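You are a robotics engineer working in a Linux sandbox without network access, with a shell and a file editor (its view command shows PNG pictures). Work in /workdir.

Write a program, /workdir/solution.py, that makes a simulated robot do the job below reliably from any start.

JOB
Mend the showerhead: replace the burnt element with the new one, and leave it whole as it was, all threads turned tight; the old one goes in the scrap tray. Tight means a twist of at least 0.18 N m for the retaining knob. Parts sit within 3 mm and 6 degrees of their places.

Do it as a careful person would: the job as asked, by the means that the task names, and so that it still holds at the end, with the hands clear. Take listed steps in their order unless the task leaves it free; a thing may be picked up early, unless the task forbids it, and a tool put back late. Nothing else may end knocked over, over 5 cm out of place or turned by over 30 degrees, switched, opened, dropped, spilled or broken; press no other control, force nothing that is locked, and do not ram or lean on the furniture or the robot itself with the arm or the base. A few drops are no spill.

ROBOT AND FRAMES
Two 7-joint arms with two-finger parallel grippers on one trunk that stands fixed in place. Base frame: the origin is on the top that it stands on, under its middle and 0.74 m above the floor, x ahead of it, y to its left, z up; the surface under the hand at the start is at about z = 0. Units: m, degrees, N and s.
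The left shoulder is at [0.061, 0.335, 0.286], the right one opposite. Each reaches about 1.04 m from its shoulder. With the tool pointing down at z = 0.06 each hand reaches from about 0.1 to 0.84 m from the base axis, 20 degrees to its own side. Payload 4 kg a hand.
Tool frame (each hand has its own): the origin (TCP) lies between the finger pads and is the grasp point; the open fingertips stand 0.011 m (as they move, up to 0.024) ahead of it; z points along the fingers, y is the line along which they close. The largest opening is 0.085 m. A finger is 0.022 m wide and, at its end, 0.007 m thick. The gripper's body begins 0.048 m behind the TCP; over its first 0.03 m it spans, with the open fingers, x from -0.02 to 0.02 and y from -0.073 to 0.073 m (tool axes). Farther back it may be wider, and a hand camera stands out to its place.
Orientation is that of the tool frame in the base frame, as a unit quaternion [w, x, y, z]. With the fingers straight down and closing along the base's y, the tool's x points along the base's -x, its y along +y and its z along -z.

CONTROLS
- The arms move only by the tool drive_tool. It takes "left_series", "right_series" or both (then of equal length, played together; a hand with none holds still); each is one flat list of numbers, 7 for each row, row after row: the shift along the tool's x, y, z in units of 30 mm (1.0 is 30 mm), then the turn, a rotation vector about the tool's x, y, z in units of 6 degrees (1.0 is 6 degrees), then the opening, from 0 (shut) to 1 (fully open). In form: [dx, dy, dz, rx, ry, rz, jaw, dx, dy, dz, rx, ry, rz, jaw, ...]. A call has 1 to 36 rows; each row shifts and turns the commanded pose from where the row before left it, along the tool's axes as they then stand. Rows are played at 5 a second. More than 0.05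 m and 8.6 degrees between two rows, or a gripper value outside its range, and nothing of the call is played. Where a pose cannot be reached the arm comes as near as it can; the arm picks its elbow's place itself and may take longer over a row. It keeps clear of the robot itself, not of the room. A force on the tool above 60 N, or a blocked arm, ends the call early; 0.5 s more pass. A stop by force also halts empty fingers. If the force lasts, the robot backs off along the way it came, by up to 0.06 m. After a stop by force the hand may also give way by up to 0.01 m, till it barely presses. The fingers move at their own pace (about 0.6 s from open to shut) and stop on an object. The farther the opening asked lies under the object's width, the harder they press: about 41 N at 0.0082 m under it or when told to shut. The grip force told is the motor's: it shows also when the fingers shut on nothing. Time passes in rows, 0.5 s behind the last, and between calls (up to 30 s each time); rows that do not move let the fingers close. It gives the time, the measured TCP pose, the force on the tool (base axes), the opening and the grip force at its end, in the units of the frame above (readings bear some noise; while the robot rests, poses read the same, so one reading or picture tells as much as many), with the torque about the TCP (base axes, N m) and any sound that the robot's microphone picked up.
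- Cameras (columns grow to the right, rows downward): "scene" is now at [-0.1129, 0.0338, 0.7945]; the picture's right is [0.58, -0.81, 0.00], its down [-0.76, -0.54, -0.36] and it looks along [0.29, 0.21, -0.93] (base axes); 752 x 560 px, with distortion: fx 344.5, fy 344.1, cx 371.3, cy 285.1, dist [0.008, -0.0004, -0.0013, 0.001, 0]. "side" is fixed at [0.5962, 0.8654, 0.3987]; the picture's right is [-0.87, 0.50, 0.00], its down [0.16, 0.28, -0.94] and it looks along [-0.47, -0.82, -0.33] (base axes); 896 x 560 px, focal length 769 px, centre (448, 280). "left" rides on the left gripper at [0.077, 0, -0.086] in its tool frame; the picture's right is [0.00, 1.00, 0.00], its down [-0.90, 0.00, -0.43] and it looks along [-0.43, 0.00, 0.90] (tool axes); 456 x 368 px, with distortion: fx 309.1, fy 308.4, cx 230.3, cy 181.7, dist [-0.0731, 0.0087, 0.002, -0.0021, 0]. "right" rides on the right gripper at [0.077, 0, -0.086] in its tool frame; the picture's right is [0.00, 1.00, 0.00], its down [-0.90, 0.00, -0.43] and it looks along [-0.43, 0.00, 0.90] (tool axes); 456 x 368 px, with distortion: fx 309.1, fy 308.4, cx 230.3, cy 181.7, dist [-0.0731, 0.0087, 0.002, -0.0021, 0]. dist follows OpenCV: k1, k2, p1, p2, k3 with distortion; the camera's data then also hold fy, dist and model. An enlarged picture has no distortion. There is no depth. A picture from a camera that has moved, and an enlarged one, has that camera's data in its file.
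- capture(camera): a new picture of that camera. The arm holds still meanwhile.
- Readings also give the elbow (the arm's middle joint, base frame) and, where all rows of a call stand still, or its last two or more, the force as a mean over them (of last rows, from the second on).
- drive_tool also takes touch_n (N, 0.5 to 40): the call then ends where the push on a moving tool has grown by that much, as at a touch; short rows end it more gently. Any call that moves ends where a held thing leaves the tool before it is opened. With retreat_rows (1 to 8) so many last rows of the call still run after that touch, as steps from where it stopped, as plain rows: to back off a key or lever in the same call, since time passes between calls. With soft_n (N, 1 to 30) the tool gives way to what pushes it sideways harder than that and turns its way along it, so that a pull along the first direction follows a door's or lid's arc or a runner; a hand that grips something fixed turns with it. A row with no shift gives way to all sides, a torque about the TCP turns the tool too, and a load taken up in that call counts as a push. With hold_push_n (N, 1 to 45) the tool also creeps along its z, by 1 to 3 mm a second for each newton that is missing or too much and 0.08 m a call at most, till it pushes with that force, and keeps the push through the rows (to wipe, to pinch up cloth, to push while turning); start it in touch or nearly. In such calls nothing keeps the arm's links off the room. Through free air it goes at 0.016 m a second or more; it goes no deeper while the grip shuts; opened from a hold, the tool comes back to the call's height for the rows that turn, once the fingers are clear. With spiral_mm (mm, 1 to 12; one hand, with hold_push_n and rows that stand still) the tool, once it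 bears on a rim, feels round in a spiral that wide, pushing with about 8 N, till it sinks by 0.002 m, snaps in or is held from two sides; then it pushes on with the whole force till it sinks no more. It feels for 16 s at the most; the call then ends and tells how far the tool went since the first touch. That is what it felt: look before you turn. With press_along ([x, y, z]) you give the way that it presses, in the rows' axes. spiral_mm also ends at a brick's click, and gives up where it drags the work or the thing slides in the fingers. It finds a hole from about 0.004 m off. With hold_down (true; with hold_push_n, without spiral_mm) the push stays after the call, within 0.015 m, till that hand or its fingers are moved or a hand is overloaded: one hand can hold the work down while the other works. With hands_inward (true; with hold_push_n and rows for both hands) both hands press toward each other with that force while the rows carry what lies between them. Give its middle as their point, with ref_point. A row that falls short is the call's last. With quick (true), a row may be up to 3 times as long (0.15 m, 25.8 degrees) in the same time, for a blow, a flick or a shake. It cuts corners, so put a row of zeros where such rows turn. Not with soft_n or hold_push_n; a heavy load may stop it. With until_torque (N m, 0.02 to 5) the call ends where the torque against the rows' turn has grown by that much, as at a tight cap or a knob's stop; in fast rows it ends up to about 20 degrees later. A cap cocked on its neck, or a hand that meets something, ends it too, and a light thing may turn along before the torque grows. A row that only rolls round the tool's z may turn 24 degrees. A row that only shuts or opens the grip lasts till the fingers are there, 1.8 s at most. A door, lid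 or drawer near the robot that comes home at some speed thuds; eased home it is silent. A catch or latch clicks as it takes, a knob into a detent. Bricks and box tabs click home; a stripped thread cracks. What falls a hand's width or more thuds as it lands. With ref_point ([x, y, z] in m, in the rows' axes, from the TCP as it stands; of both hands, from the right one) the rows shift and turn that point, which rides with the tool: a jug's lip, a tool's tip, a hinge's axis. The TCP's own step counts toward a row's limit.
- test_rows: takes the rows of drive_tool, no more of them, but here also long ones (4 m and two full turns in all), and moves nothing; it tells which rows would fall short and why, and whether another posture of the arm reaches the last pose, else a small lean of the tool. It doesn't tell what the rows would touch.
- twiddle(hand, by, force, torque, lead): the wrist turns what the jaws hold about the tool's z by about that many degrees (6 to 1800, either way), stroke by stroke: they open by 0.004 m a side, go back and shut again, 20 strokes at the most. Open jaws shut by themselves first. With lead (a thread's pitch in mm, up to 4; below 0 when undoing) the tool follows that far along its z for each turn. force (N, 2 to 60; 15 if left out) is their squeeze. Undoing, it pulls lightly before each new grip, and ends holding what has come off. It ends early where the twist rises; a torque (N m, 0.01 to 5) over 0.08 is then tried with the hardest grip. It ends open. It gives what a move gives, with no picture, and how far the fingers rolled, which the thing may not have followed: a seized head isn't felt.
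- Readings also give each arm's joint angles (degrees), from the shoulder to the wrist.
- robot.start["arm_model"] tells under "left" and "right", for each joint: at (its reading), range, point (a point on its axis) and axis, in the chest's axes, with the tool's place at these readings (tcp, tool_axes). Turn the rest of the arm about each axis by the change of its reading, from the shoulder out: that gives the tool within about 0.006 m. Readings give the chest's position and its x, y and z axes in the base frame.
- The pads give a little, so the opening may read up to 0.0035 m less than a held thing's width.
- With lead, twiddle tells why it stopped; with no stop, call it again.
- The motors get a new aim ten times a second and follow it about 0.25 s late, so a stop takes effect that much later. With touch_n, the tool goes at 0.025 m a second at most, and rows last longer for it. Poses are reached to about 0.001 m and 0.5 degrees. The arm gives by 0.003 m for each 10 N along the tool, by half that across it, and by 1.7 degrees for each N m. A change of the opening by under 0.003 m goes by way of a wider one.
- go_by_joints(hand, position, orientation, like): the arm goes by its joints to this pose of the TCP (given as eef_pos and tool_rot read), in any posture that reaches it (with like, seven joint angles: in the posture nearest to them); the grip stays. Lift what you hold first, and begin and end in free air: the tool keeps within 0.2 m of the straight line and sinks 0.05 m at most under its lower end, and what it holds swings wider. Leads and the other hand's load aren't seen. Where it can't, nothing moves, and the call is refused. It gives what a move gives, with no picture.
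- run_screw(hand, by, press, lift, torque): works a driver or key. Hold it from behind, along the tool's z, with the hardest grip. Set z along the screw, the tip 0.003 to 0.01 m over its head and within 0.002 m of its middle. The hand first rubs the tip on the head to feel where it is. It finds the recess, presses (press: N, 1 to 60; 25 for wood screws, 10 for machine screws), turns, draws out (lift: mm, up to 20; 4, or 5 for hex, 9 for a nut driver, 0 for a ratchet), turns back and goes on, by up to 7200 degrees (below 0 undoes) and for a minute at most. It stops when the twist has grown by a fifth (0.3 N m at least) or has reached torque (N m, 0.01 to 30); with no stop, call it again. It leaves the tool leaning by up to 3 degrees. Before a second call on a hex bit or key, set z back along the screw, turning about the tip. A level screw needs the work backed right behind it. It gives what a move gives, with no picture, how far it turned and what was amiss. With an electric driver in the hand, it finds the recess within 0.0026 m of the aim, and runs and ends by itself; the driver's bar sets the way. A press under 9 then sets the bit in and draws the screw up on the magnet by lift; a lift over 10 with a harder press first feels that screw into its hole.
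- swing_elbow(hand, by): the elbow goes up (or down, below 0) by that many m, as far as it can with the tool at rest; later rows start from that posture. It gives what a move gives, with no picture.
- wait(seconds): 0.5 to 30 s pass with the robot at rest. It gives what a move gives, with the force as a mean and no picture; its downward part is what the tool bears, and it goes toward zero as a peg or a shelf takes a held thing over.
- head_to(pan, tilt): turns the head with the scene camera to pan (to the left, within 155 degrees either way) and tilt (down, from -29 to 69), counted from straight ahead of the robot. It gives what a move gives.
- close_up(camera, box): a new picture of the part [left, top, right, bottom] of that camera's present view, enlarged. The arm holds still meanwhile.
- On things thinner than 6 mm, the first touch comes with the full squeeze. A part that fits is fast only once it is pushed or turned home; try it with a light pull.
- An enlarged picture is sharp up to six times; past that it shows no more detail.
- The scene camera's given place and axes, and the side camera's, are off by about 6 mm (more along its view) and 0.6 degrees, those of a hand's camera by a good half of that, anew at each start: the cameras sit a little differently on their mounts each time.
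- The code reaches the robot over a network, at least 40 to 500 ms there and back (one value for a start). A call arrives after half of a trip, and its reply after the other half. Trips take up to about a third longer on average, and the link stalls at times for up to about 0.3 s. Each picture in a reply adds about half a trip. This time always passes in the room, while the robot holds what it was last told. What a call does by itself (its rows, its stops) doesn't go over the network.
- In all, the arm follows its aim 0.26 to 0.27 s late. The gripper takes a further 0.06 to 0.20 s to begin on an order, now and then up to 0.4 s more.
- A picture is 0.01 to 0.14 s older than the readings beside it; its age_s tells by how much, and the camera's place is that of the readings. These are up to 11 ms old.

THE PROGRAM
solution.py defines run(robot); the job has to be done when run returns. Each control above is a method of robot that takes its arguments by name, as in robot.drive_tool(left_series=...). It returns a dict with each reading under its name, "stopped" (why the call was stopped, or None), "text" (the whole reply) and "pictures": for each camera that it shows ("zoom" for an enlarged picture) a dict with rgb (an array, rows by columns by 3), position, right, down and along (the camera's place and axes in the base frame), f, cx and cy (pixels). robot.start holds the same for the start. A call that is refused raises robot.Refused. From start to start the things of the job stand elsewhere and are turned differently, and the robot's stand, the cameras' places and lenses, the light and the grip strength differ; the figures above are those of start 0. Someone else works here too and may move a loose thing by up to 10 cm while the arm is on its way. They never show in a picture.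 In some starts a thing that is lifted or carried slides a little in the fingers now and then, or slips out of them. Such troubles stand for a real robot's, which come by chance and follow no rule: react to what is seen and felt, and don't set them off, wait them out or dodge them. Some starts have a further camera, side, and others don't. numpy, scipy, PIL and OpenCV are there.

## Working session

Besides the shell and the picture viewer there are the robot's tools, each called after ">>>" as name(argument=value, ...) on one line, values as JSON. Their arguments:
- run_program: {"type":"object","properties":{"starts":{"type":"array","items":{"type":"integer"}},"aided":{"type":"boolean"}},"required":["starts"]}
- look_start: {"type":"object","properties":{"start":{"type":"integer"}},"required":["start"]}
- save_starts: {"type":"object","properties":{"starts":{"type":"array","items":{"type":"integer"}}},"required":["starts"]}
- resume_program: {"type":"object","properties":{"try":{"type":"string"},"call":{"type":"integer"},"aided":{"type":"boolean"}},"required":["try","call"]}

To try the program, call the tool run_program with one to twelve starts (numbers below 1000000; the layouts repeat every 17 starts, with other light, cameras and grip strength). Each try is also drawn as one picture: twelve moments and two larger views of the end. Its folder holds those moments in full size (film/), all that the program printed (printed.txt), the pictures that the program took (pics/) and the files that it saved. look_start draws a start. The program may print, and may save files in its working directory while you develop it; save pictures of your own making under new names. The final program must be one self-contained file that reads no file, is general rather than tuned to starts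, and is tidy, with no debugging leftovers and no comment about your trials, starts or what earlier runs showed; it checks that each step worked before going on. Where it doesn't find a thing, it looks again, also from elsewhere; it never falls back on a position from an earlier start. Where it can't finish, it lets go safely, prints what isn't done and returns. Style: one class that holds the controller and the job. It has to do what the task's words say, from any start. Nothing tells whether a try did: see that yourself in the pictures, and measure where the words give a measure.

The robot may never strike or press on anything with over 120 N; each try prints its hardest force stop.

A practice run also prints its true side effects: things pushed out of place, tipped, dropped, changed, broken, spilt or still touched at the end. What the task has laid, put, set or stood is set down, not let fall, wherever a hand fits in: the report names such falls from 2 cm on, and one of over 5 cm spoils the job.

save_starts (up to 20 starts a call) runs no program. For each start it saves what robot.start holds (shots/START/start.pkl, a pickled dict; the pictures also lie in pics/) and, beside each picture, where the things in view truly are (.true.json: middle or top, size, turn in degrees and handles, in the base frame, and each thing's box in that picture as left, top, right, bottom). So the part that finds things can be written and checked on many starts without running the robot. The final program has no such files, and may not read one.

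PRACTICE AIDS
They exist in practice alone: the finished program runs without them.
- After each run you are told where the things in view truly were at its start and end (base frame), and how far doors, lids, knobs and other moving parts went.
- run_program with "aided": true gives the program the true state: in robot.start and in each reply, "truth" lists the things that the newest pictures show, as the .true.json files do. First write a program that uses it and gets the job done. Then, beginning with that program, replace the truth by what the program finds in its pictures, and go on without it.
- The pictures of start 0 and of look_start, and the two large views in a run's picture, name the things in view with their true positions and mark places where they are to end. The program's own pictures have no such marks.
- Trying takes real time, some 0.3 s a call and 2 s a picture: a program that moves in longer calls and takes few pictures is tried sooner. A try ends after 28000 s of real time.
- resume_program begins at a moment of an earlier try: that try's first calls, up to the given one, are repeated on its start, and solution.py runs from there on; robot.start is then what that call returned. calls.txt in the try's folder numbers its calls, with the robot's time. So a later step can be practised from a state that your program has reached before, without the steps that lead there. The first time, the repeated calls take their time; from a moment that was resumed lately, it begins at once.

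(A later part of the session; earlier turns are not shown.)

```bash
cd /workdir && cat src/a_head.py src/b_arm.py
```

```text
"""Mend the showerhead: swap its burnt element for the new one and build it up again.

One hand (the worker) takes the parts off the rod, sets them on free places of the
table and puts them back. The other hand (the holder) steadies the showerhead by its
pipe while the knob is turned and while the burnt element is pulled.

A pose is [x, y, z, yaw, tilt]: the TCP, the turn about the vertical (180 puts the
hand's camera on the side away from the robot; it is never wrapped) and the lean about
the line along which the fingers close. Lengths are in m, angles in degrees.
"""
import copy
import itertools
from functools import partial
from types import SimpleNamespace

import cv2
import numpy as np
from scipy import ndimage, optimize
from scipy.spatial.distance import cdist

HANDS = ("left", "right")
OTHER = {"left": "right", "right": "left"}
SIDE = {"left": 1.0, "right": -1.0}
UP = np.array([0.0, 0.0, 1.0])
FULL_OPENING = 0.085
MAX_ROWS = 36
TRAVEL_HEIGHT = 0.15          # fingertips and loads pass over the showerhead at this height
HOVER_HEIGHT = 0.20           # the TCP waits and looks over the rod at this height
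ELBOW_CHOICES = (0.0, 0.10, -0.10, 0.20)      # how far the elbow may be put to the outer side
GRASP_TILTS = (0.0, 15.0, -15.0, 30.0, -30.0, 40.0, -40.0)
TRAY_TILTS = (0.0, 10.0, -10.0, 20.0, -20.0)
MOST_TILT = 10.0              # a part that leans more in the fingers is set down and taken anew
MOST_SLIDE = 0.015            # how far a part can slide down in the fingers and still be held
FINGER_ROOM = 0.015           # how much wider than a part the fingers open
TRIES = 5                     # for each step of the job
SHOULDER_ROOM = 0.086         # a hand that goes up or down keeps this far from the other arm's column
TIP_AHEAD = 0.0235            # from the TCP to the fingertips

# Balls (x, y, z, radius) that cover a hand, in its tool frame, and the camera post.
HAND_BALLS = np.array([
    [0, 0.023, 0.008, 0.015], [0, -0.023, 0.008, 0.015],
    [0, 0.034, -0.024, 0.022], [0, -0.034, -0.024, 0.022],
    [0, 0.040, -0.058, 0.026], [0, -0.040, -0.058, 0.026],
    [0, 0, -0.088, 0.042], [0, 0, -0.130, 0.044], [-0.034, 0, -0.102, 0.030],
    [0.050, 0, -0.112, 0.022], [0.085, 0, -0.097, 0.027],
    [0.052, 0.024, -0.160, 0.026], [0.052, -0.024, -0.160, 0.026],
    [0, 0, -0.180, 0.046], [0, 0, -0.240, 0.046]])
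POST_BALLS = np.array(
    [[0, 0, 0.025, 0.055], [0.030, 0, 0.080, 0.042], [-0.030, 0, 0.080, 0.042]]
    + [[-0.26 * (z - 0.09), 0, z, 0.032] for z in np.arange(0.13, 0.80, 0.05)])

# Poses (x, y, z, turn, tilt) from which the left hand looks at the table; the right one mirrors them.
SURVEYS = (
    ((0.40, 0.36, 0.38, 0.0, 12.0), (0.38, 0.11, 0.38, 0.0, 15.0), (0.25, 0.12, 0.38, 0.0, 12.0)),
    ((0.30, 0.62, 0.36, 70.0, 10.0), (0.33, 0.40, 0.36, -30.0, 0.0), (0.30, 0.20, 0.36, 30.0, 0.0),
     (0.22, 0.00, 0.36, -50.0, 10.0), (0.14, 0.10, 0.36, -80.0, 0.0)))

# The map of the table: its corner, cell size and cells, and the heights that it tells apart.
MAP_CORNER = np.array([-0.10, -0.60])
MAP_CELL = 0.005
MAP_SHAPE = (170, 260)
MAP_LEVELS = np.array([0.012, 0.025, 0.04, 0.055, 0.07, 0.09, 0.11, 0.135, 0.16, 0.19, 0.225, 0.27])
OPEN_LEVELS = np.array([0.0, 0.012, 0.025, 0.04, 0.055])
CLUTTER_HEIGHT = 0.07
TRAY_HEIGHT = 0.024
TRAY_FLOOR = 0.004
LEAFLET_FROM = 0.36
LEAFLET_SLOPE = 1.4
LEAFLET_HEIGHT = 0.27

# The showerhead's pipe and thread.
PIPE_HEIGHT = 0.022
PIPE_END = 0.127
PIPE_GRIP = (0.085, 0.030)    # the holder's TCP: distance from the rod, height
PIPE_APPROACH = 0.13
PIPE_WIDTH = 0.024
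PIPE_OPENING = 0.051
HOLDER_WAY = 0.28             # this far from the rod, the holder is low over the table
MOST_SHIFT = 0.036            # how far the showerhead may be slid from where it was found, to make room
ROD_TOP = 0.128
THREAD_START = 0.1235         # the height of the knob's foot where the thread takes
SEAT_TOLERANCE = 0.003
KNOB_TOLERANCE = 0.0055       # the knob's ribs blur its height in a picture
PITCH = 0.00125
MOST_TURNS = 11.0
ROLL_STEP = 12.0
THREAD_TURN = 32.0            # the thread takes within this turn
THREAD_SEARCHES = ((0.0016, 5), (0.003, 8))      # radius and number of the places tried round the rod's middle
ROD_SEARCH = 0.002 * np.array([[0, 0], [0, 0], [1, 0], [-1, 0], [0, 1], [0, -1]])      # the same for the other parts
SEATING_TORQUE = 0.22
LAST_TURN = 12.0              # the knob is tightened by three such turns
TIGHT_TORQUE = 0.22

COVERS = ("rose", "strainer", "chamber")      # what lies between the knob and the element, from the top

# The parts. radius, height: outline; seat: height of the foot on the showerhead;
# grip: TCP above the foot; width: between the pads.
PARTS = {
    "knob": SimpleNamespace(radius=0.016, height=0.018, seat=0.116, grip=0.027, width=0.032),
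    "rose": SimpleNamespace(radius=0.055, height=0.050, seat=0.066, grip=0.063, width=0.032),
    "strainer": SimpleNamespace(radius=0.043, height=0.016, seat=0.082, grip=0.029, width=0.022),
    "chamber": SimpleNamespace(radius=0.024, height=0.052, seat=0.030, grip=0.058, width=0.048),
    "burnt element": SimpleNamespace(radius=0.016, height=0.044, seat=0.030, grip=0.054, width=0.032),
    "new element": SimpleNamespace(radius=0.016, height=0.044, seat=0.030, grip=0.054, width=0.032),
}

# Colours, counted from that of the table: the logs of red and of blue over green, their tolerance,
# and the least and the most of the log of green.
COLOURS = {
    "table": (0.0, 0.0, 0.09, -0.65, 1.0), "nearly table": (0.0, 0.0, 0.16, -0.9, 1.0),
    "blue": (-0.24, 0.28, 0.22, -1.2, 1.0),
    "pale": (0.22, -0.12, 0.14, -0.45, 2.0), "grey": (0.17, -0.06, 0.11, -0.8, 0.6),
    "dark": (0.3, -0.12, 0.25, -3.0, -0.2),
    "red": (1.02, -0.2, 0.26, -2.0, 1.0), "yellow": (0.43, -1.25, 0.28, -2.0, 1.0)}
GOOD_FIT = 0.5                # for a thing at its expected place
SURE_FIT = 0.66               # for a thing found anywhere
CAMERA_DOUBT = [-0.012, -0.006, 0.0, 0.006, 0.012]      # how far off in height things may seem before calibration
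HELD_LEANS = (0.0, -3.0, 3.0, -7.0, 7.0, -12.0, 12.0, -18.0, 18.0)      # the knob is too low to show a lean
TILT_DOUBT = 0.05             # a held part counts as tipped only if that fits this much better

# What the things look like. sections: (z, radius, z, radius) of the solid pieces, from the foot up;
# rings: (z, radius) of the edges; face: (z, inner and outer radius) of a top face of the given colour.
SHAPES = {
    "knob": SimpleNamespace(
        sections=[(0.0, 0.0158, 0.015, 0.0158)], rings=[(0.0, 0.0158), (0.015, 0.0158), (0.018, 0.0119)],
        face=(0.018, 0.002, 0.011), colour="blue"),
    "rose": SimpleNamespace(
        sections=[(0.0, 0.055, 0.033, 0.0537), (0.038, 0.016, 0.050, 0.016)],
        rings=[(0.0, 0.055), (0.033, 0.0537), (0.050, 0.016), (0.050, 0.0048)],
        face=(0.038, 0.027, 0.043), colour="pale", dots=(0.038, np.array([0.023, 0.031, 0.039, 0.046]))),
    "strainer": SimpleNamespace(
        sections=[(0.0, 0.043, 0.004, 0.043), (0.004, 0.011, 0.016, 0.011)],
        rings=[(0.004, 0.043), (0.016, 0.011), (0.016, 0.0052)], face=(0.004, 0.016, 0.040), colour="grey"),
    "chamber": SimpleNamespace(
        sections=[(0.0, 0.024, 0.052, 0.024)], rings=[(0.0, 0.024), (0.052, 0.024), (0.052, 0.0058)],
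        face=(0.052, 0.010, 0.020), colour="blue"),
    "burnt element": SimpleNamespace(
        sections=[(0.0, 0.016, 0.044, 0.016)], rings=[(0.0, 0.016), (0.044, 0.016), (0.044, 0.005)],
        face=(0.044, 0.008, 0.013), colour="dark"),
    "new element": SimpleNamespace(
        sections=[(0.0, 0.016, 0.005, 0.016), (0.005, 0.015, 0.030, 0.015), (0.030, 0.016, 0.044, 0.016)],
        rings=[(0.0, 0.016), (0.030, 0.016), (0.044, 0.016), (0.044, 0.005)],
        face=(0.044, 0.008, 0.013), colour="pale"),
    "body": SimpleNamespace(
        sections=[(0.0, 0.055, 0.030, 0.055), (0.030, 0.004, 0.1265, 0.004)],
        rings=[(0.066, 0.055), (0.066, 0.050), (0.128, 0.003)], face=(0.066, 0.0515, 0.0535), colour="pale"),
    "pipe": SimpleNamespace(
        sections=[(0.055, 0.012, 0.099, 0.012), (0.099, 0.015, 0.115, 0.015)],
        rings=[(0.099, 0.015), (0.115, 0.015)]),
}


class Mender:
    """The controller of both arms and the job that they do."""

    def __init__(self, robot):
        self.robot = robot
        self.state = dict(robot.start)
        self.arms = {hand: self.read_arm_model(hand) for hand in HANDS}
        self.aim, self.sent = {}, {}
        for hand in HANDS:
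            self.adopt_reading(hand, near_yaw=0.0)
        self.jaw = {hand: 1.0 for hand in HANDS}
        self.held = {hand: None for hand in HANDS}
        self.lenses = {hand: self.read_lens(hand) for hand in HANDS}
        self.mount = {}               # correction of each calibrated hand camera
        self.table_colour = {}
        self.ground = np.zeros(MAP_SHAPE)
        self.open_at = np.zeros((len(OPEN_LEVELS), *MAP_SHAPE), bool)
        self.covered, self.in_tray = np.zeros((2, *MAP_SHAPE), bool)
        self.loose = {}               # where the parts stand that are off the showerhead
        self.lost = None              # the hand that a part has left, and the part's name
        self.stack = ["burnt element", "chamber", "strainer", "rose", "knob"]
        self.parked_yaw = {}
        self.rod = self.pipe = self.tray = None
        self.found_at = None          # where the rod was before the hands came near it
        self.worker = self.rod_yaw = None
        self.hold = None              # the plan by which the pipe is being held

    # ------------------------------------------------------------------ geometry

    @staticmethod
    def turn(vector):
        """The rotation matrix of a rotation vector (radians)."""
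        return cv2.Rodrigues(np.asarray(vector, float))[0]

    @staticmethod
    def turn_vector(matrix):
        return cv2.Rodrigues(np.ascontiguousarray(matrix))[0].ravel()

    @staticmethod
    def heading(angle):
        return np.array([np.cos(np.radians(angle)), np.sin(np.radians(angle))])

    @staticmethod
    def bearing(vector):
        return np.degrees(np.arctan2(vector[1], vector[0]))

    @staticmethod
    def wrap(angle):
        return (angle + 180.0) % 360.0 - 180.0

    def tool_axes(self, pose):
        yaw, tilt = np.radians(pose[3:])
        return self.turn([0, 0, yaw]) @ np.diag([-1.0, 1.0, -1.0]) @ self.turn([0, tilt, 0])

    @staticmethod
    def raised(pose, height):
        return np.array([pose[0], pose[1], height, pose[3], pose[4]])

    @staticmethod
    def line(start, end, step=0.045, turn=8.0):
        """The poses of the rows that lead from start to end."""
        change = np.asarray(end, float) - start
        count = max(np.linalg.norm(change[:3]) / step, np.hypot(*change[3:]) / turn)
        count = int(np.ceil(count - 1e-6))
        return [start + change * (k + 1) / count for k in range(count)]

    # ----------------------------------------------------------------- arm model

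    def read_arm_model(self, hand):
        model = self.robot.start["arm_model"][hand]
        chest = np.array(self.robot.start["chest position"])
        axes = np.array(model["axis"])
        points = np.array(model["point"]) + chest
        return SimpleNamespace(
            at=np.radians(model["at"]), range=np.radians(model["range"]), points=points,
            axes=axes / np.linalg.norm(axes, axis=1, keepdims=True), base=points[0, :2],
            tcp=np.array(model["tcp"]) + chest, tool=np.array(model["tool_axes"]).T)

    def joints(self, hand):
        return np.radians(self.state[hand + "_joint angles"])

    def chain(self, hand, joints):
        """Points and axes of the joints, the TCP and the tool's axes."""
        arm = self.arms[hand]
        rotation, shift = np.eye(3), np.zeros(3)
        points, axes = np.empty((7, 3)), np.empty((7, 3))
        for k in range(7):
            points[k] = rotation @ arm.points[k] + shift
            axes[k] = rotation @ arm.axes[k]
            step = self.turn(axes[k] * (joints[k] - arm.at[k]))
            rotation, shift = step @ rotation, step @ (shift - points[k]) + points[k]
        return points, axes, rotation @ arm.tcp + shift, rotation @ arm.tool

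    @staticmethod
    def outward(hand, points):
        """The level direction from the line of shoulder and wrist to the outer side of an arm."""
        side = SIDE[hand] * np.cross(UP, points[5] - points[1])
        return side / np.linalg.norm(side)

    def elbow_offset(self, hand, joints):
        points = self.chain(hand, joints)[0]
        return self.outward(hand, points) @ (points[3] - points[1])

    def solve(self, hand, joints, pose, elbow_out=None):
        """The joints at a pose, reached with the least motion, as the arm does it; else None.

        With elbow_out, the elbow is put that far to the outer side of the arm.
        """
        wanted = self.tool_axes(pose)
        for _ in range(5 if elbow_out is None else 25):
            points, axes, tcp, tool = self.chain(hand, joints)
            error = np.r_[pose[:3] - tcp, self.turn_vector(wanted @ tool.T)]
            jacobian = np.vstack([np.cross(axes, tcp - points).T, axes.T])
            if elbow_out is not None:
                outward = self.outward(hand, points)
                error = np.r_[error, elbow_out - outward @ (points[3] - points[1])]
                lever = np.cross(axes, points[3] - points) @ outward * (np.arange(7) < 3)
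                jacobian = np.vstack([jacobian, lever])
            if np.abs(error).max() < 1e-3:
                low, high = self.arms[hand].range.T
                margin = np.radians([4, 4, 4, 2, 4, 4, 6])
                bent = joints[3] > np.radians(18)
                return joints if bent and np.all((joints > low + margin) & (joints < high - margin)) else None
            damped = jacobian @ jacobian.T + 1e-5 * np.eye(len(error))
            joints = joints + np.clip(jacobian.T @ np.linalg.solve(damped, error), -0.3, 0.3)
        return None

    def trace(self, hand, joints, poses):
        """The joints at each of the poses, or None if one of them is out of reach."""
        postures = []
        for pose in poses:
            joints = self.solve(hand, joints, pose)
            if joints is None:
                return None
            postures.append(joints)
        return postures

    def rest_pose(self, hand):
        return np.array([0.34, 0.56 * SIDE[hand], 0.30, 180.0 + 40.0 * SIDE[hand], 0.0])

    def facing_out(self, hand, place):
        """The yaw at which the wrist is in the middle of its range."""
        return 180.0 + self.bearing(np.asarray(place[:2]) - self.arms[hand].base)

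    def posture(self, hand, pose, elbow_out=0.0):
        """The joints at a pose with the elbow up, or that far to the outer side; else None."""
        yaw = self.facing_out(hand, pose)
        joints = np.radians([SIDE[hand] * (180.0 - yaw), 25.0, 0.0, 95.0, 0.0, 60.0, SIDE[hand] * (yaw - pose[3])])
        for out in np.linspace(0.0, elbow_out, 1 + int(np.ceil(abs(elbow_out) / 0.05))):
            joints = None if joints is None else self.solve(hand, joints, pose, out)
        return joints

    def balls(self, hand, joints):
        """Balls that cover an arm: its column (4), upper arm (7), forearm (6), hand and load (1)."""
        points, _, tcp, tool = self.chain(hand, joints)
        column = [[*points[0, :2], z, 0.05] for z in (0.04, 0.10, 0.16, 0.22)]
        upper = np.c_[np.linspace(points[1], points[3], 7), [0.068, 0.062, 0.055, 0.048, 0.048, 0.055, 0.062]]
        fore = np.c_[np.linspace(points[3], points[5], 7)[1:], [0.05, 0.045, 0.042, 0.042, 0.048, 0.055]]
        tool_balls = np.c_[tcp + HAND_BALLS[:, :3] @ tool.T, HAND_BALLS[:, 3]]
        load = [*(tcp + 0.02 * tool[:, 2]), PARTS[self.held[hand].name].radius if self.held[hand] else 0.0]
        return np.vstack([column, upper, fore, tool_balls, load])

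    @staticmethod
    def gap(first, second):
        return (cdist(first[:, :3], second[:, :3]) - first[:, 3:] - second[:, 3]).min()

    def robot_gap(self, balls, other):
        """How far an arm keeps from its own column, the camera post and the other arm."""
        return min(self.gap(balls[16:], balls[:8]), self.gap(balls[4:], POST_BALLS), self.gap(balls[4:], other))

    # ------------------------------------------------------------ map of the table

    @staticmethod
    def map_points():
        cells = np.stack(np.indices(MAP_SHAPE), axis=-1)
        return MAP_CORNER + MAP_CELL * cells

    @staticmethod
    def map_cells(points):
        cells = np.rint((np.asarray(points)[..., :2] - MAP_CORNER) / MAP_CELL).astype(int)
        cells = np.clip(cells, 0, np.array(MAP_SHAPE) - 1)
        return cells[..., 0], cells[..., 1]

    @staticmethod
    def depth(cells):
        """For each of these cells, the distance from their edge."""
        return ndimage.distance_transform_edt(cells) * MAP_CELL

    def showerhead_distance(self, length=PIPE_END):
        """For each cell, the distance from the rod and from a line of this length along the pipe."""
        offset = self.map_points() - self.rod
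        along = np.clip(offset @ self.heading(self.pipe), 0.0, length)
        from_pipe = np.linalg.norm(offset - along[..., None] * self.heading(self.pipe), axis=-1)
        return np.linalg.norm(offset, axis=-1), from_pipe

    def heights(self, without=()):
        """How high things stand on the table, apart from those named."""
        heights = self.ground.copy()
        if "clutter" in without:
            heights[(heights <= CLUTTER_HEIGHT) & ~self.in_tray] = 0.0
        if self.rod is not None and "showerhead" not in without:
            from_rod, from_pipe = self.showerhead_distance()
            for inside, height in ((from_pipe < 0.016, 0.04), (from_rod < 0.057, 0.11), (from_rod < 0.018, 0.135)):
                heights[inside] = np.maximum(heights[inside], height)
        for name, place in self.loose.items():
            if name not in without:
                inside = np.linalg.norm(self.map_points() - place[:2], axis=-1) < PARTS[name].radius + 0.002
                heights[inside] = np.maximum(heights[inside], PARTS[name].height)
        return heights

    def room(self, without=()):
        """For each level and cell, the distance to the nearest thing that reaches up to that level."""
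        heights = self.heights(without)
        below = np.r_[0.0, MAP_LEVELS[:-1]]
        fields = [cv2.distanceTransform((heights <= level).astype(np.uint8), cv2.DIST_L2, 5) for level in below]
        return np.minimum(np.array(fields), 1000.0) * MAP_CELL

    def room_gap(self, room, balls):
        rows, columns = self.map_cells(balls)
        above = np.maximum(balls[:, 2] - MAP_LEVELS[:, None], 0.0)
        return (np.hypot(room[:, rows, columns], above) - balls[:, 3]).min()

    # -------------------------------------------------------------------- motion

    def call(self, control, **arguments):
        reply = getattr(self.robot, control)(**arguments)
        self.state.update(reply)
        return reply

    def measured(self, hand):
        """The TCP and the tool's axes as they read."""
        w, *vector = self.state[hand + "_tool_rot"]
        length = np.linalg.norm(vector)
        axes = self.turn(np.array(vector) * 2.0 * np.arctan2(length, w) / max(length, 1e-9))
        return np.array(self.state[hand + "_eef_pos"]), axes

    def adopt_reading(self, hand, near_yaw):
        tcp, axes = self.measured(hand)
        yaw = near_yaw + self.wrap(self.bearing(axes[:, 1]) - 90.0 - near_yaw)
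        tilt = np.degrees(np.arctan2(axes[2, 0], -axes[2, 2]))
        self.aim[hand] = np.r_[tcp, yaw, tilt]
        self.sent[hand] = (tcp, axes)

    def series(self, hand, poses, jaws):
        """The rows for drive_tool that lead through the poses."""
        tcp, axes = self.sent[hand]
        rows = []
        for pose, jaw in zip(poses, jaws):
            next_axes = self.tool_axes(pose)
            turn = np.degrees(self.turn_vector(axes.T @ next_axes))
            rows += [*(axes.T @ (pose[:3] - tcp) / 0.03), *(turn / 6.0), jaw]
            tcp, axes = pose[:3], next_axes
        return [round(float(value), 6) for value in rows]

    def drive(self, hand, poses, jaws=None, **options):
        """Play the poses. Tell whether a touch or torque that was asked for ended them early."""
        jaws = [self.jaw[hand]] * len(poses) if jaws is None else jaws
        for first in range(0, len(poses), MAX_ROWS):
            some, some_jaws = poses[first:first + MAX_ROWS], jaws[first:first + MAX_ROWS]
            start = self.aim[hand]
            reply = self.call("drive_tool", **{hand + "_series": self.series(hand, some, some_jaws)}, **options)
            self.jaw[hand] = some_jaws[-1]
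            short = "out of reach" in reply["text"]
            if not reply["stopped"] and not short:
                self.aim[hand] = np.array(some[-1])
                self.sent[hand] = (self.aim[hand][:3].copy(), self.tool_axes(some[-1]))
                continue
            asked = not short and "asked" in reply["stopped"]
            if asked and "touch_n" in options and self.adopt_touch(hand, start, some[-1]):
                return True
            joints_turn = [self.wrap(pose[3] - self.bearing(self.measured(hand)[1][:, 1]) + 90.0) for pose in some]
            self.adopt_reading(hand, near_yaw=some[int(np.argmin(np.abs(joints_turn)))][3])
            if not asked:
                raise RuntimeError(f"the {hand} arm was stopped: {reply['stopped'] or 'out of reach'}")
            return True
        return False

    def adopt_touch(self, hand, start, end):
        """After a touch, the commanded pose lies on the line of the rows, as far as the tool got."""
        length = np.linalg.norm(end[:3] - start[:3])
        if length < 1e-4:
            return False
        share = (self.measured(hand)[0] - start[:3]) @ (end[:3] - start[:3]) / length ** 2
        self.aim[hand] = start + (end - start) * share
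        self.sent[hand] = (self.aim[hand][:3].copy(), self.tool_axes(self.aim[hand]))
        return True

    def move(self, hand, pose, step=0.045, still=0, **options):
        return self.drive(hand, self.line(self.aim[hand], pose, step) + [np.array(pose)] * still, **options)

    def move_to_height(self, hand, height, step=0.045, still=0, **options):
        return self.move(hand, self.raised(self.aim[hand], height), step, still, **options)

    def ease_down(self, hand, pose):
        """Come down to a pose in free air, at the end in short rows, and learn how far the hand has drifted on its way."""
        above = self.raised(pose, pose[2] + 0.012)
        self.drive(hand, self.line(self.aim[hand], above, step=0.03) + self.line(above, pose, step=0.002))
        self.sent[hand] = (self.measured(hand)[0], self.sent[hand][1])

    def set_jaw(self, hand, opening):
        self.drive(hand, [self.aim[hand]] * 2, [min(opening / FULL_OPENING, 1.0)] * 2)
        return self.state[hand + "_width"]

    def mean_force(self, hand):
        return np.array(self.state.get(hand + "_mean force") or self.state[hand + "_force"])

    def go_by_joints(self, hand, pose, joints):
        yaw, tilt = np.radians(pose[3:]) / 2.0 + [0.0, np.pi / 2.0]
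        orientation = [np.cos(yaw) * np.cos(tilt), -np.sin(yaw) * np.sin(tilt),
                       np.cos(yaw) * np.sin(tilt), np.sin(yaw) * np.cos(tilt)]
        try:
            reply = self.call("go_by_joints", hand=hand, position=pose[:3].tolist(),
                              orientation=[float(value) for value in orientation], like=np.degrees(joints).tolist())
        except self.robot.Refused:
            return False
        self.adopt_reading(hand, near_yaw=pose[3])
        if reply["stopped"] or np.linalg.norm(self.aim[hand][:3] - pose[:3]) > 0.01:
            raise RuntimeError(f"the {hand} arm was stopped on its way: {reply['stopped']}")
        self.aim[hand] = np.array(pose)
        self.sent[hand] = (pose[:3].copy(), self.tool_axes(pose))
        return True
```

```bash
cd /workdir && cat src/c_plan.py src/d_see.py
```

```text
    # ------------------------------------------------------------------ planning

    def other_arm(self, hand):
        return self.balls(OTHER[hand], self.joints(OTHER[hand]))

    def travel_height(self, hand):
        held = self.held[hand]
        return TRAVEL_HEIGHT + (PARTS[held.name].grip + 0.005 if held else TIP_AHEAD)

    def is_clear(self, hand, postures, other, room=None):
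        covers = [self.balls(hand, posture) for posture in postures]
        return (all(self.robot_gap(balls, other) > 0.003 for balls in covers)
                and (room is None or all(self.room_gap(room, balls[11:-1]) > 0.003 for balls in covers)))

    def is_relaxed(self, hand, joints):
        """Whether the elbow is about upward and the upper arm not twisted far."""
        return abs(self.elbow_offset(hand, joints)) < 0.17 and abs(joints[2]) < np.radians(95.0)

    def in_reach(self, hand, poses):
        """Ask the robot whether the arm gets through these poses."""
        some = poses[::-(len(poses) // MAX_ROWS + 1)][::-1]
        rows = self.series(hand, some, [self.jaw[hand]] * len(some))
        return "fall short" not in self.robot.test_rows(**{hand + "_series": rows})["text"]

    def route(self, hand, goal, onward):
        """The poses of a way up, over the table and down to the goal from which the hand can go onward; else None."""
        start, base, top = self.aim[hand], self.arms[hand].base, self.travel_height(hand)
        room, other = self.room(), self.other_arm(hand)
        above_start, above_goal = self.raised(start, max(start[2], top)), self.raised(goal, max(goal[2], top))
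        if np.linalg.norm(goal[:2] - start[:2]) < 0.02 and np.abs(goal[3:] - start[3:]).max() < 1.0:
            above_start, above_goal = (self.raised(pose, max(start[2], goal[2])) for pose in (start, goal))
            room = None
        middle = (above_start + above_goal) / 2.0
        wide = np.r_[base + 0.38 * self.heading(self.bearing(middle[:2] - base)), middle[2:]]
        for detour in ([], [wide], [middle + [0.08, 0.0, 0.04, 0.0, 0.0]]):
            corners = [above_start, *detour, above_goal]
            rise, sink = self.line(start, above_start), self.line(above_goal, goal)
            level = sum((self.line(a, b) for a, b in zip(corners, corners[1:])), [])
            if level:
                rise, level = rise + rise[-1:], level + (level[-1:] if sink else [])
            poses = rise + level + sink
            whole_way = poses + self.line(goal, onward)
            postures = self.trace(hand, self.joints(hand), whole_way)
            if postures == [] or (
                    postures and self.is_relaxed(hand, postures[-1]) and self.is_clear(hand, postures, other)
                    and self.is_clear(hand, postures[len(rise):len(rise) + len(level)], other, room)
                    and self.in_reach(hand, whole_way)):
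                return poses
        return None

    def travel_by_joints(self, hand, goal, onward, elbows):
        """Go to the goal from high above, with the elbow at the first of the given offsets that suits."""
        top = self.travel_height(hand) + 0.06
        above_goal, other = self.raised(goal, max(goal[2], top)), self.other_arm(hand)
        down = self.line(above_goal, goal)
        for elbow_out in elbows:
            joints = self.posture(hand, above_goal, elbow_out)
            postures = None if joints is None else self.trace(hand, joints, [above_goal] + down + self.line(goal, onward))
            if postures and self.is_clear(hand, postures, other):
                self.move_to_height(hand, max(self.aim[hand][2], top))
                if self.go_by_joints(hand, above_goal, joints):
                    self.drive(hand, down + [goal])
                    return True
        return False

    def try_travel(self, hand, goal, onward):
        """Go to the goal, in a posture from which the hand can go on to the pose onward. Tell if there was a way."""
        poses = self.route(hand, goal, onward)
        if poses is None:
            return self.travel_by_joints(hand, goal, onward, ELBOW_CHOICES)
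        self.drive(hand, poses + poses[-1:])
        return True

    def travel(self, hand, goal, onward=None):
        if not self.try_travel(hand, goal, goal if onward is None else onward):
            raise RuntimeError(f"the {hand} hand has no free way to {np.round(goal[:2], 2)}")

    def go_to_rest(self, hand):
        rest = self.rest_pose(hand)
        if np.linalg.norm(self.aim[hand] - rest) > 0.01 and not self.travel_by_joints(hand, rest, rest, [0.0]):
            self.travel(hand, rest)

    def best_pose(self, hand, choices, room):
        """Of pairs of a cost and a pose, the cheapest that the hand can get down to, with room to spare; else None."""
        other = self.balls(OTHER[hand], self.posture(OTHER[hand], self.rest_pose(OTHER[hand])))
        fixed = np.vstack([other, POST_BALLS, self.balls(hand, self.joints(hand))[:5]])
        ranked = []
        for cost, pose in choices:
            axes = self.tool_axes(pose)
            balls = np.c_[pose[:3] + HAND_BALLS[:, :3] @ axes.T, HAND_BALLS[:, 3]]
            reach = np.linalg.norm(pose[:3] - 0.3095 * axes[:, 2] - self.arms[hand].points[1])
            beside = np.linalg.norm(balls[2:, :2] - self.arms[OTHER[hand]].base, axis=1) - balls[2:, 3]
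            gap = min(self.room_gap(room, balls), self.gap(balls, fixed) - 0.006, beside.min() - SHOULDER_ROOM)
            if 0.255 < reach < 0.72 and gap > 0.0 and (balls[2:, 2] - balls[2:, 3]).min() > 0.004:
                ranked.append((cost + 60.0 * max(0.025 - gap, 0.0), len(ranked), pose))
        for cost, _, pose in sorted(ranked)[:15]:
            high = self.raised(pose, max(pose[2], TRAVEL_HEIGHT + 0.07))
            for elbow_out in ELBOW_CHOICES:
                joints = self.posture(hand, high, elbow_out)
                postures = None if joints is None else self.trace(hand, joints, [high] + self.line(high, pose))
                if postures and self.is_clear(hand, postures, other):
                    return cost, pose
        return None

    def pose_choices(self, hand, place, height, like=None, tilts=(0.0,)):
        """Poses over a place with their costs: best is a relaxed wrist, or a yaw like the given one."""
        middle = self.facing_out(hand, place)
        like = middle + 20.0 * SIDE[hand] if like is None else like
        return [(abs(yaw - like) / 90.0 + abs(tilt) / 15.0, np.array([*place[:2], height, yaw, tilt]))
                for yaw in like + 15.0 * np.arange(-24, 25) if abs(yaw - middle) < 168.0 for tilt in tilts]

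    def over_rod(self, hand, like=None):
        """The pose in which a hand hovers over the rod and can go on down to the element; else None."""
        lowest = PARTS["burnt element"].seat + PARTS["burnt element"].grip
        found = self.best_pose(hand, self.pose_choices(hand, self.rod, lowest, like), self.room(["showerhead"]))
        return None if found is None else self.raised(found[1], HOVER_HEIGHT)

    def pipe_pose(self, lean, back=0.0):
        pose = np.array([*(self.rod + PIPE_GRIP[0] * self.heading(self.pipe)), PIPE_GRIP[1], self.pipe + 180.0, -lean])
        pose[:3] -= back * self.tool_axes(pose)[:, 2]
        return pose

    def roll_sweep(self, hand, joints, pose, room, other):
        """For each yaw that the worker can take over the rod: its balls as it hovers, at the knob and at the element."""
        heights = [HOVER_HEIGHT] + [PARTS[name].seat + PARTS[name].grip for name in ("knob", "burnt element")]
        middle = self.facing_out(hand, pose)
        sweep = {}
        for way in (1, -1):
            turned = joints
            for steps in itertools.count(0 if way > 0 else 1):
                yaw = pose[3] + way * steps * ROLL_STEP
                postures = self.trace(hand, turned, [np.array([*self.rod, z, yaw, 0.0]) for z in heights])
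                if postures is None or abs(yaw - middle) > 190.0:
                    break
                turned = postures[0]
                covers = [self.balls(hand, posture) for posture in postures]
                if self.robot_gap(covers[0], other) < 0.003:
                    break
                sweep[way * steps] = (yaw, covers, [self.room_gap(room, balls[17:-1]) for balls in covers])
        return [sweep[key] for key in sorted(sweep)]

    def plan_hold(self, worker, joints, pose):
        """How the other hand best holds the pipe while the worker, hovering in this posture, works at the rod."""
        holder = OTHER[worker]
        room, solid_room = self.room(["showerhead"]), self.room(["showerhead", "clutter"])
        resting = self.posture(holder, self.rest_pose(holder))
        sweep = self.roll_sweep(worker, joints, pose, room, self.balls(holder, resting))
        if not sweep:
            return None
        yaws = np.array([yaw for yaw, _, _ in sweep])
        plans = []
        for elbow_out, lean in itertools.product((0.0, 0.10, 0.17, 0.22, 0.26), (36.0, 30.0, 25.0)):
            near = self.pipe_pose(lean, PIPE_APPROACH)
            high = self.raised(near, TRAVEL_HEIGHT + TIP_AHEAD + 0.06)
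            entry = self.posture(holder, high, elbow_out)
            inward = None if entry is None else self.trace(
                holder, entry, self.line(high, near) + self.line(near, self.pipe_pose(lean)))
            if inward is None:
                continue
            way_in = [self.balls(holder, posture) for posture in [*np.linspace(resting, entry, 8), *inward]]
            if any(self.robot_gap(balls, POST_BALLS) < 0.003 or self.room_gap(solid_room, balls[11:-1]) < -0.012
                   for balls in way_in):
                continue
            table_gap = min(self.room_gap(room, balls[11:-1]) for balls in way_in)
            holding, way_in = way_in[-1], np.vstack(way_in)
            gaps = np.array([[min(self.robot_gap(balls, other), free + 0.01)
                              for balls, other, free in zip(covers, (way_in, holding, holding), frees)]
                             for _, covers, frees in sweep])
            runs, count = ndimage.label(gaps[:, 1] > 0.008)
            for run in range(1, count + 1):
                inside = np.flatnonzero(runs == run)
                waiting = np.minimum(gaps[inside].min(axis=1), 0.03) - 2e-5 * np.abs(yaws[inside] - pose[3])
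                wait = inside[np.argmax(waiting)]
                while len(inside) > 21 or (len(inside) > 13 and gaps[inside[[0, -1]], 1].min() < 0.016):
                    ends = inside[[0, -1]]
                    worth = np.minimum(gaps[ends, 1], 0.04) - 1e-5 * np.abs(yaws[ends] - yaws[wait]) + (ends == wait)
                    inside = inside[1:] if worth[0] < worth[1] else inside[:-1]
                stroke = yaws[inside[-1]] - yaws[inside[0]]
                if stroke >= 60.0 and waiting.max() > 0.004:
                    score = (min(stroke, 200.0) / 100.0 + 40.0 * waiting.max() + 60.0 * min(table_gap, 0.012)
                             + 20.0 * min(gaps[inside, 1].min(), 0.025) - 1.5 * elbow_out)
                    plans.append(SimpleNamespace(score=score, holder=holder, elbow_out=elbow_out, lean=lean,
                                                 wait_yaw=yaws[wait], stroke=(yaws[inside[0]], yaws[inside[-1]])))
        return max(plans, key=lambda plan: plan.score, default=None)

    def hold_merit(self, worker):
        """How well the hands could work together with this one at the rod; minus infinity if not at all."""
        hover = self.over_rod(worker)
        joints = None if hover is None else self.posture(worker, hover)
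        plan = None if joints is None else self.plan_hold(worker, joints, hover)
        return plan.score if plan else -np.inf

    def room_merit(self, rod, loose):
        """The same for the better worker, if the rod and the loose parts stood at these places."""
        imagined = copy.copy(self)
        imagined.rod, imagined.loose = rod, loose
        return max(map(imagined.hold_merit, HANDS))
    # ------------------------------------------------------------------ pictures

    def read_lens(self, hand):
        """Where a hand's camera sits in the tool frame, and the size of its pictures."""
        picture = self.robot.start["pictures"][hand]
        tcp, tool = self.measured(hand)
        return SimpleNamespace(
            origin=tool.T @ (np.array(picture["position"]) - tcp), focal=picture["f"],
            axes=tool.T @ np.c_[picture["right"], picture["down"], picture["along"]],
            centre=np.array([picture["cx"], picture["cy"]]), size=np.array(picture["rgb"].shape[1::-1], float))

    def make_view(self, hand, picture):
        """A picture without distortion, with the place that its camera has after calibration."""
        focal = np.array([picture["f"], picture.get("fy", picture["f"])], float)
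        centre = np.array([picture["cx"], picture["cy"]], float)
        rgb = np.ascontiguousarray(picture["rgb"]).astype(np.float32)
        if picture.get("dist") is not None:
            matrix = np.array([[focal[0], 0, centre[0]], [0, focal[1], centre[1]], [0, 0, 1]])
            maps = cv2.initUndistortRectifyMap(matrix, np.array(picture["dist"], float), None, matrix,
                                               rgb.shape[1::-1], cv2.CV_32FC1)
            rgb = cv2.remap(rgb, *maps, cv2.INTER_LINEAR, borderMode=cv2.BORDER_REPLICATE)
        log = np.log(cv2.GaussianBlur(rgb, (0, 0), 0.7) + 12.0)
        across, along = cv2.Sobel(log, -1, 1, 0) / 8.0, cv2.Sobel(log, -1, 0, 1) / 8.0
        tensor = np.dstack([(across ** 2 - along ** 2).sum(2), (2 * across * along).sum(2),
                            (across ** 2 + along ** 2).sum(2)])
        tensor = cv2.GaussianBlur(tensor, (0, 0), 1.0)
        view = SimpleNamespace(
            hand=hand, rgb=rgb, log=log, focal=focal, centre=centre, edges=tensor[..., :2] / (tensor[..., 2:] + 6e-4),
            given=(np.array(picture["position"], float), np.c_[picture["right"], picture["down"], picture["along"]]),
            tool=self.measured(hand), width=self.state[hand + "_width"])
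        self.remount(view, self.mount.get(hand, np.zeros(6)))
        return view

    def remount(self, view, mount):
        origin, axes = view.given
        view.origin, view.axes = origin + axes @ mount[:3], axes @ self.turn(mount[3:])

    def capture(self, hand):
        return self.make_view(hand, self.call("capture", camera=hand)["pictures"][hand])

    def close_up(self, hand, point, radius):
        """An enlarged picture of what lies within radius of a point, as far as the camera sees it."""
        lens = self.lenses[hand]
        tcp, tool = self.measured(hand)
        local = lens.axes.T @ (tool.T @ (point - tcp) - lens.origin)
        half = lens.size * np.clip(lens.focal * radius / local[2] / lens.size[1], 0.12, 0.5)
        middle = np.clip(lens.centre + lens.focal * local[:2] / local[2], half, lens.size - half)
        box = [int(round(value)) for value in (*(middle - half), *(middle + half))]
        return self.make_view(hand, self.call("close_up", camera=hand, box=box)["pictures"]["zoom"])

    @staticmethod
    def project(view, points):
        local = (points - view.origin) @ view.axes
        return view.centre + view.focal * local[..., :2] / np.maximum(local[..., 2:], 1e-3)

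    @staticmethod
    def on_plane(view, pixels, point, normal=UP):
        rays = np.c_[(pixels - view.centre) / view.focal, np.ones(len(pixels))] @ view.axes.T
        return view.origin + rays * (((point - view.origin) @ normal) / (rays @ normal))[:, None]

    @staticmethod
    def sample(image, pixels):
        """The image at the pixels (any leading axes), zero outside it."""
        flat = pixels.reshape(-1, 2).astype(np.float32)
        grid = np.resize(flat, (len(flat) // 1024 + 1, 1024, 2))
        values = cv2.remap(image, grid, None, cv2.INTER_LINEAR, borderValue=0)
        return values.reshape(-1, *image.shape[2:])[:len(flat)].reshape(*pixels.shape[:-1], *image.shape[2:])

    @staticmethod
    def in_picture(view, pixels):
        return np.all((pixels > 2.0) & (pixels < np.array(view.rgb.shape[1::-1]) - 3.0), axis=-1)

    # -------------------------------------------------------- outlines of things

    @staticmethod
    def across(axis):
        first = np.cross(axis, [0.0, 1.0, 0.0] if abs(axis[1]) < 0.9 else [1.0, 0.0, 0.0])
        first /= np.linalg.norm(first)
        return first, np.cross(axis, first)

    @staticmethod
    def solids(name, foot, axis=UP):
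        """The cylinders (foot, axis, length, radius) of a thing, which hide what lies behind them."""
        return [(foot + low * axis, axis, high - low, min(r_low, r_high))
                for low, r_low, high, r_high in SHAPES[name].sections]

    @staticmethod
    def fingers(view):
        tcp, tool = view.tool
        return [(tcp + tool @ [x, side * (view.width / 2 + y), z], tool[:, 2], TIP_AHEAD - z - short, radius)
                for side in (1, -1)
                for x, y, z, short, radius in ((0.0065, 0.004, -0.02, 0.0, 0.006), (-0.0065, 0.004, -0.02, 0.0, 0.006),
                                               (0.0, 0.005, -0.02, 0.0, 0.006), (0.0, 0.016, -0.07, 0.02, 0.016))]

    def visible(self, view, points, solids):
        shown = self.in_picture(view, self.project(view, points))
        rays = view.origin - points
        for foot, axis, length, radius in solids:
            height, rise = (points - foot) @ axis, rays @ axis + 1e-9
            offset, drift = points - foot - np.outer(height, axis), rays - np.outer(rise, axis)
            a, b = (drift ** 2).sum(1) + 1e-12, (offset * drift).sum(1)
            root = np.sqrt(np.maximum(b ** 2 - a * ((offset ** 2).sum(1) - (radius - 0.0004) ** 2), 0.0))
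            ends = np.sort([(0.0004 - height) / rise, (length - 0.0004 - height) / rise], axis=0)
            enter = np.maximum(np.maximum((-b - root) / a, ends[0]), 0.0)
            shown &= enter >= np.minimum((-b + root) / a, ends[1])
        return shown

    def outline(self, view, name, foot, axis, hiders=(), sides=True):
        """Points on the edges of a thing that the camera sees, and the ways that the edges run there."""
        first, second = self.across(axis)
        points, ways = [], []
        for height, radius in SHAPES[name].rings:
            angles = np.linspace(0.0, 2.0 * np.pi, int(14 + 900 * radius), endpoint=False)[:, None]
            points.append(foot + height * axis + radius * (np.cos(angles) * first + np.sin(angles) * second))
            ways.append(np.cos(angles) * second - np.sin(angles) * first)
        eye = view.origin - foot
        distance = np.hypot(eye @ first, eye @ second)
        for low, r_low, high, r_high in SHAPES[name].sections if sides else []:
            if high - low > 0.014 and distance > 1.3 * r_low:
                shares = np.linspace(0.15, 0.85, int((high - low) / 0.005))[:, None]
                for side in (1, -1):
                    angle = np.arctan2(eye @ second, eye @ first) + side * np.arccos(r_low / distance)
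                    out = np.cos(angle) * first + np.sin(angle) * second
                    way = (high - low) * axis + (r_high - r_low) * out
                    points.append(foot + low * axis + r_low * out + shares * way)
                    ways.append(np.tile(way / np.linalg.norm(way), (len(shares), 1)))
        points, ways = np.vstack(points), np.vstack(ways)
        shown = self.visible(view, points, [*self.solids(name, foot, axis), *self.fingers(view), *hiders])
        return points[shown], ways[shown]

    def edge_normals(self, view, points, ways):
        pixels = self.project(view, points)
        tangent = self.project(view, points + 1e-4 * ways) - pixels
        tangent /= np.linalg.norm(tangent, axis=-1, keepdims=True) + 1e-12
        return pixels, tangent[..., ::-1] * [1.0, -1.0]

    def edge_support(self, view, points, ways):
        """For each point, how well an edge of the picture runs along its way: 1 at best, 0 by chance."""
        pixels, normals = self.edge_normals(view, points, ways)
        doubled = np.stack([normals[..., 0] ** 2 - normals[..., 1] ** 2, 2.0 * normals.prod(-1)], axis=-1)
        return (self.sample(view.edges, pixels) * doubled).sum(-1)

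    def edge_matches(self, view, points, ways, reach):
        """For outline points, the pixels of the nearest clear edge within reach (m), across the outline."""
        pixels, normals = self.edge_normals(view, points, ways)
        reach = max(reach * view.focal[0] / np.linalg.norm(points.mean(0) - view.origin), 1.6)
        steps = np.arange(-np.ceil(reach) - 1.0, np.ceil(reach) + 1.1, 0.5)
        profile = self.sample(view.rgb, pixels[:, None] + steps[:, None] * normals[:, None])
        slope = ndimage.gaussian_filter1d(profile, 1.5, axis=1, order=1, mode="nearest")
        slope = np.linalg.norm(slope, axis=2) / (profile.mean((1, 2))[:, None] + 12.0)
        peak = (slope[:, 1:-1] >= slope[:, :-2]) & (slope[:, 1:-1] > slope[:, 2:])
        liking = peak * np.sqrt(slope[:, 1:-1]) * np.exp(-0.5 * (steps[1:-1] / reach) ** 2)
        best, rows = liking.argmax(1) + 1, np.arange(len(points))
        before, here, after = (slope[rows, best + k] for k in (-1, 0, 1))
        offset = steps[best] + 0.25 * (after - before) / np.maximum(2.0 * here - before - after, 1e-6)
        found = (liking.max(1) > 0.0) & (here > 0.008)
        weights = np.minimum(here / 0.04, 1.0)
        return points[found], normals[found], (pixels + offset[:, None] * normals)[found], weights[found]

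    def dot_matches(self, view, name, foot, axis, hiders, reach):
        """The same for the spray holes of the rose, each against the ring that it belongs to."""
        height, radii = SHAPES[name].dots
        middle = foot + height * axis
        size = 0.0012 * view.focal[0] / np.linalg.norm(middle - view.origin)
        grey = view.rgb.mean(2)
        near, far = (cv2.GaussianBlur(grey, (0, 0), k * size) for k in (0.7, 2.0))
        dark = (far - near) / (far + 12.0)
        peaks = (dark == ndimage.maximum_filter(dark, int(4 * size) | 1)) & (dark > 0.05)
        v, u = np.array(np.nonzero(peaks[1:-1, 1:-1])) + 1
        pixels = np.c_[u, v].astype(float)
        for k, (before, after) in enumerate(((dark[v, u - 1], dark[v, u + 1]), (dark[v - 1, u], dark[v + 1, u]))):
            pixels[:, k] += 0.5 * (after - before) / np.maximum(2.0 * dark[v, u] - before - after, 1e-6)
        out = self.on_plane(view, pixels, middle, axis) - middle
        distance = np.linalg.norm(out, axis=1, keepdims=True)
        ring = radii[np.abs(distance - radii).argmin(1)][:, None]
        points = middle + out * ring / distance
        keep = (np.abs(distance - ring)[:, 0] < reach + 0.0004) & self.visible(
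            view, points, [*self.solids(name, foot, axis), *self.fingers(view), *hiders])
        normals = self.edge_normals(view, points, np.cross(axis, out / distance))[1]
        return points[keep], normals[keep], pixels[keep], np.full(keep.sum(), 3.0)

    def matches(self, view, name, foot, axis, hiders, reach):
        points, ways = self.outline(view, name, foot, axis, hiders)
        if len(points) < 12:
            return None
        found = [self.edge_matches(view, points, ways, reach)]
        if hasattr(SHAPES[name], "dots"):
            found.append(self.dot_matches(view, name, foot, axis, hiders, reach))
        return [np.concatenate(column) for column in zip(*found)]

    def fit(self, view, name, foot, axis, freedom, hiders=()):
        """Move a thing's outline onto the picture's edges.

        The rows of freedom are the shifts and turns about the foot (six numbers) that are to be expected.
        Gives the foot, the axis, the share of the outline that was met and the number of its points in view.
        """
        freedom = np.array(freedom, float)
        total = np.zeros(len(freedom))
        for reach in (0.002, 0.0015, 0.001, 0.0006, 0.0005):
            found = self.matches(view, name, foot, axis, hiders, reach)
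            if found is None or len(found[0]) < 10:
                return SimpleNamespace(foot=foot, axis=axis, score=0.0, points=0)
            points, normals, targets, weights = found
            pixels = self.project(view, points)
            error = ((targets - pixels) * normals).sum(1)
            jacobian = np.array([((self.project(view, points + 0.01 * (row[:3] + np.cross(row[3:], points - foot)))
                                   - pixels) * normals).sum(1) / 0.01 for row in freedom]).T
            spread = max(0.35 * reach * view.focal[0] / np.linalg.norm(foot - view.origin), 0.5)
            step = np.zeros(len(freedom))
            for _ in range(5):
                trust = weights / (1.0 + ((error - jacobian @ step) / spread) ** 2) ** 2
                step = np.linalg.solve(jacobian.T @ (jacobian * trust[:, None]) + np.eye(len(step)),
                                       jacobian.T @ (trust * error) - total)
            total += step
            foot, axis = foot + step @ freedom[:, :3], self.turn(step @ freedom[:, 3:]) @ axis
        points, ways = self.outline(view, name, foot, axis, hiders)
        score = self.edge_support(view, points, ways).mean() if len(points) else 0.0
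        return SimpleNamespace(foot=foot, axis=axis, score=score, points=len(points))

    def search(self, view, name, foot, axis, shifts, hiders=()):
        """The shift of a thing at which its outline agrees best with the picture, and that agreement."""
        points, ways = self.outline(view, name, foot, axis, hiders)
        if len(points) < 12:
            return shifts[0], 0.0
        scores = self.edge_support(view, points + shifts[:, None], ways).mean(1)
        return shifts[scores.argmax()], scores.max()

    @staticmethod
    def grid(reach, step, first=(1.0, 0.0, 0.0), second=(0.0, 1.0, 0.0)):
        marks = np.arange(-reach, reach + step / 2, step)
        return np.array([a * np.array(first) + b * np.array(second) for a in marks for b in marks])

    def fit_standing(self, view, name, foot, reach, hiders, rises):
        """Find an upright thing within reach of a place, or of those that lie this much higher on the line of sight."""
        sight = foot + SHAPES[name].face[0] * UP - view.origin
        shifts = self.grid(reach, max(1.6 * np.linalg.norm(sight) / view.focal[0], reach / 30.0))
        freedom = np.eye(3, 6) * [[0.01], [0.01], [0.003 if len(rises) > 1 else 0.0003]]
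        starts = [foot + rise * sight / sight[2] for rise in rises]
        return max((self.fit(view, name, start + self.search(view, name, start, UP, shifts, hiders)[0], UP, freedom, hiders)
                    for start in starts), key=self.merit)

    @staticmethod
    def merit(found):
        return found.score * found.points / (found.points + 20.0)
```

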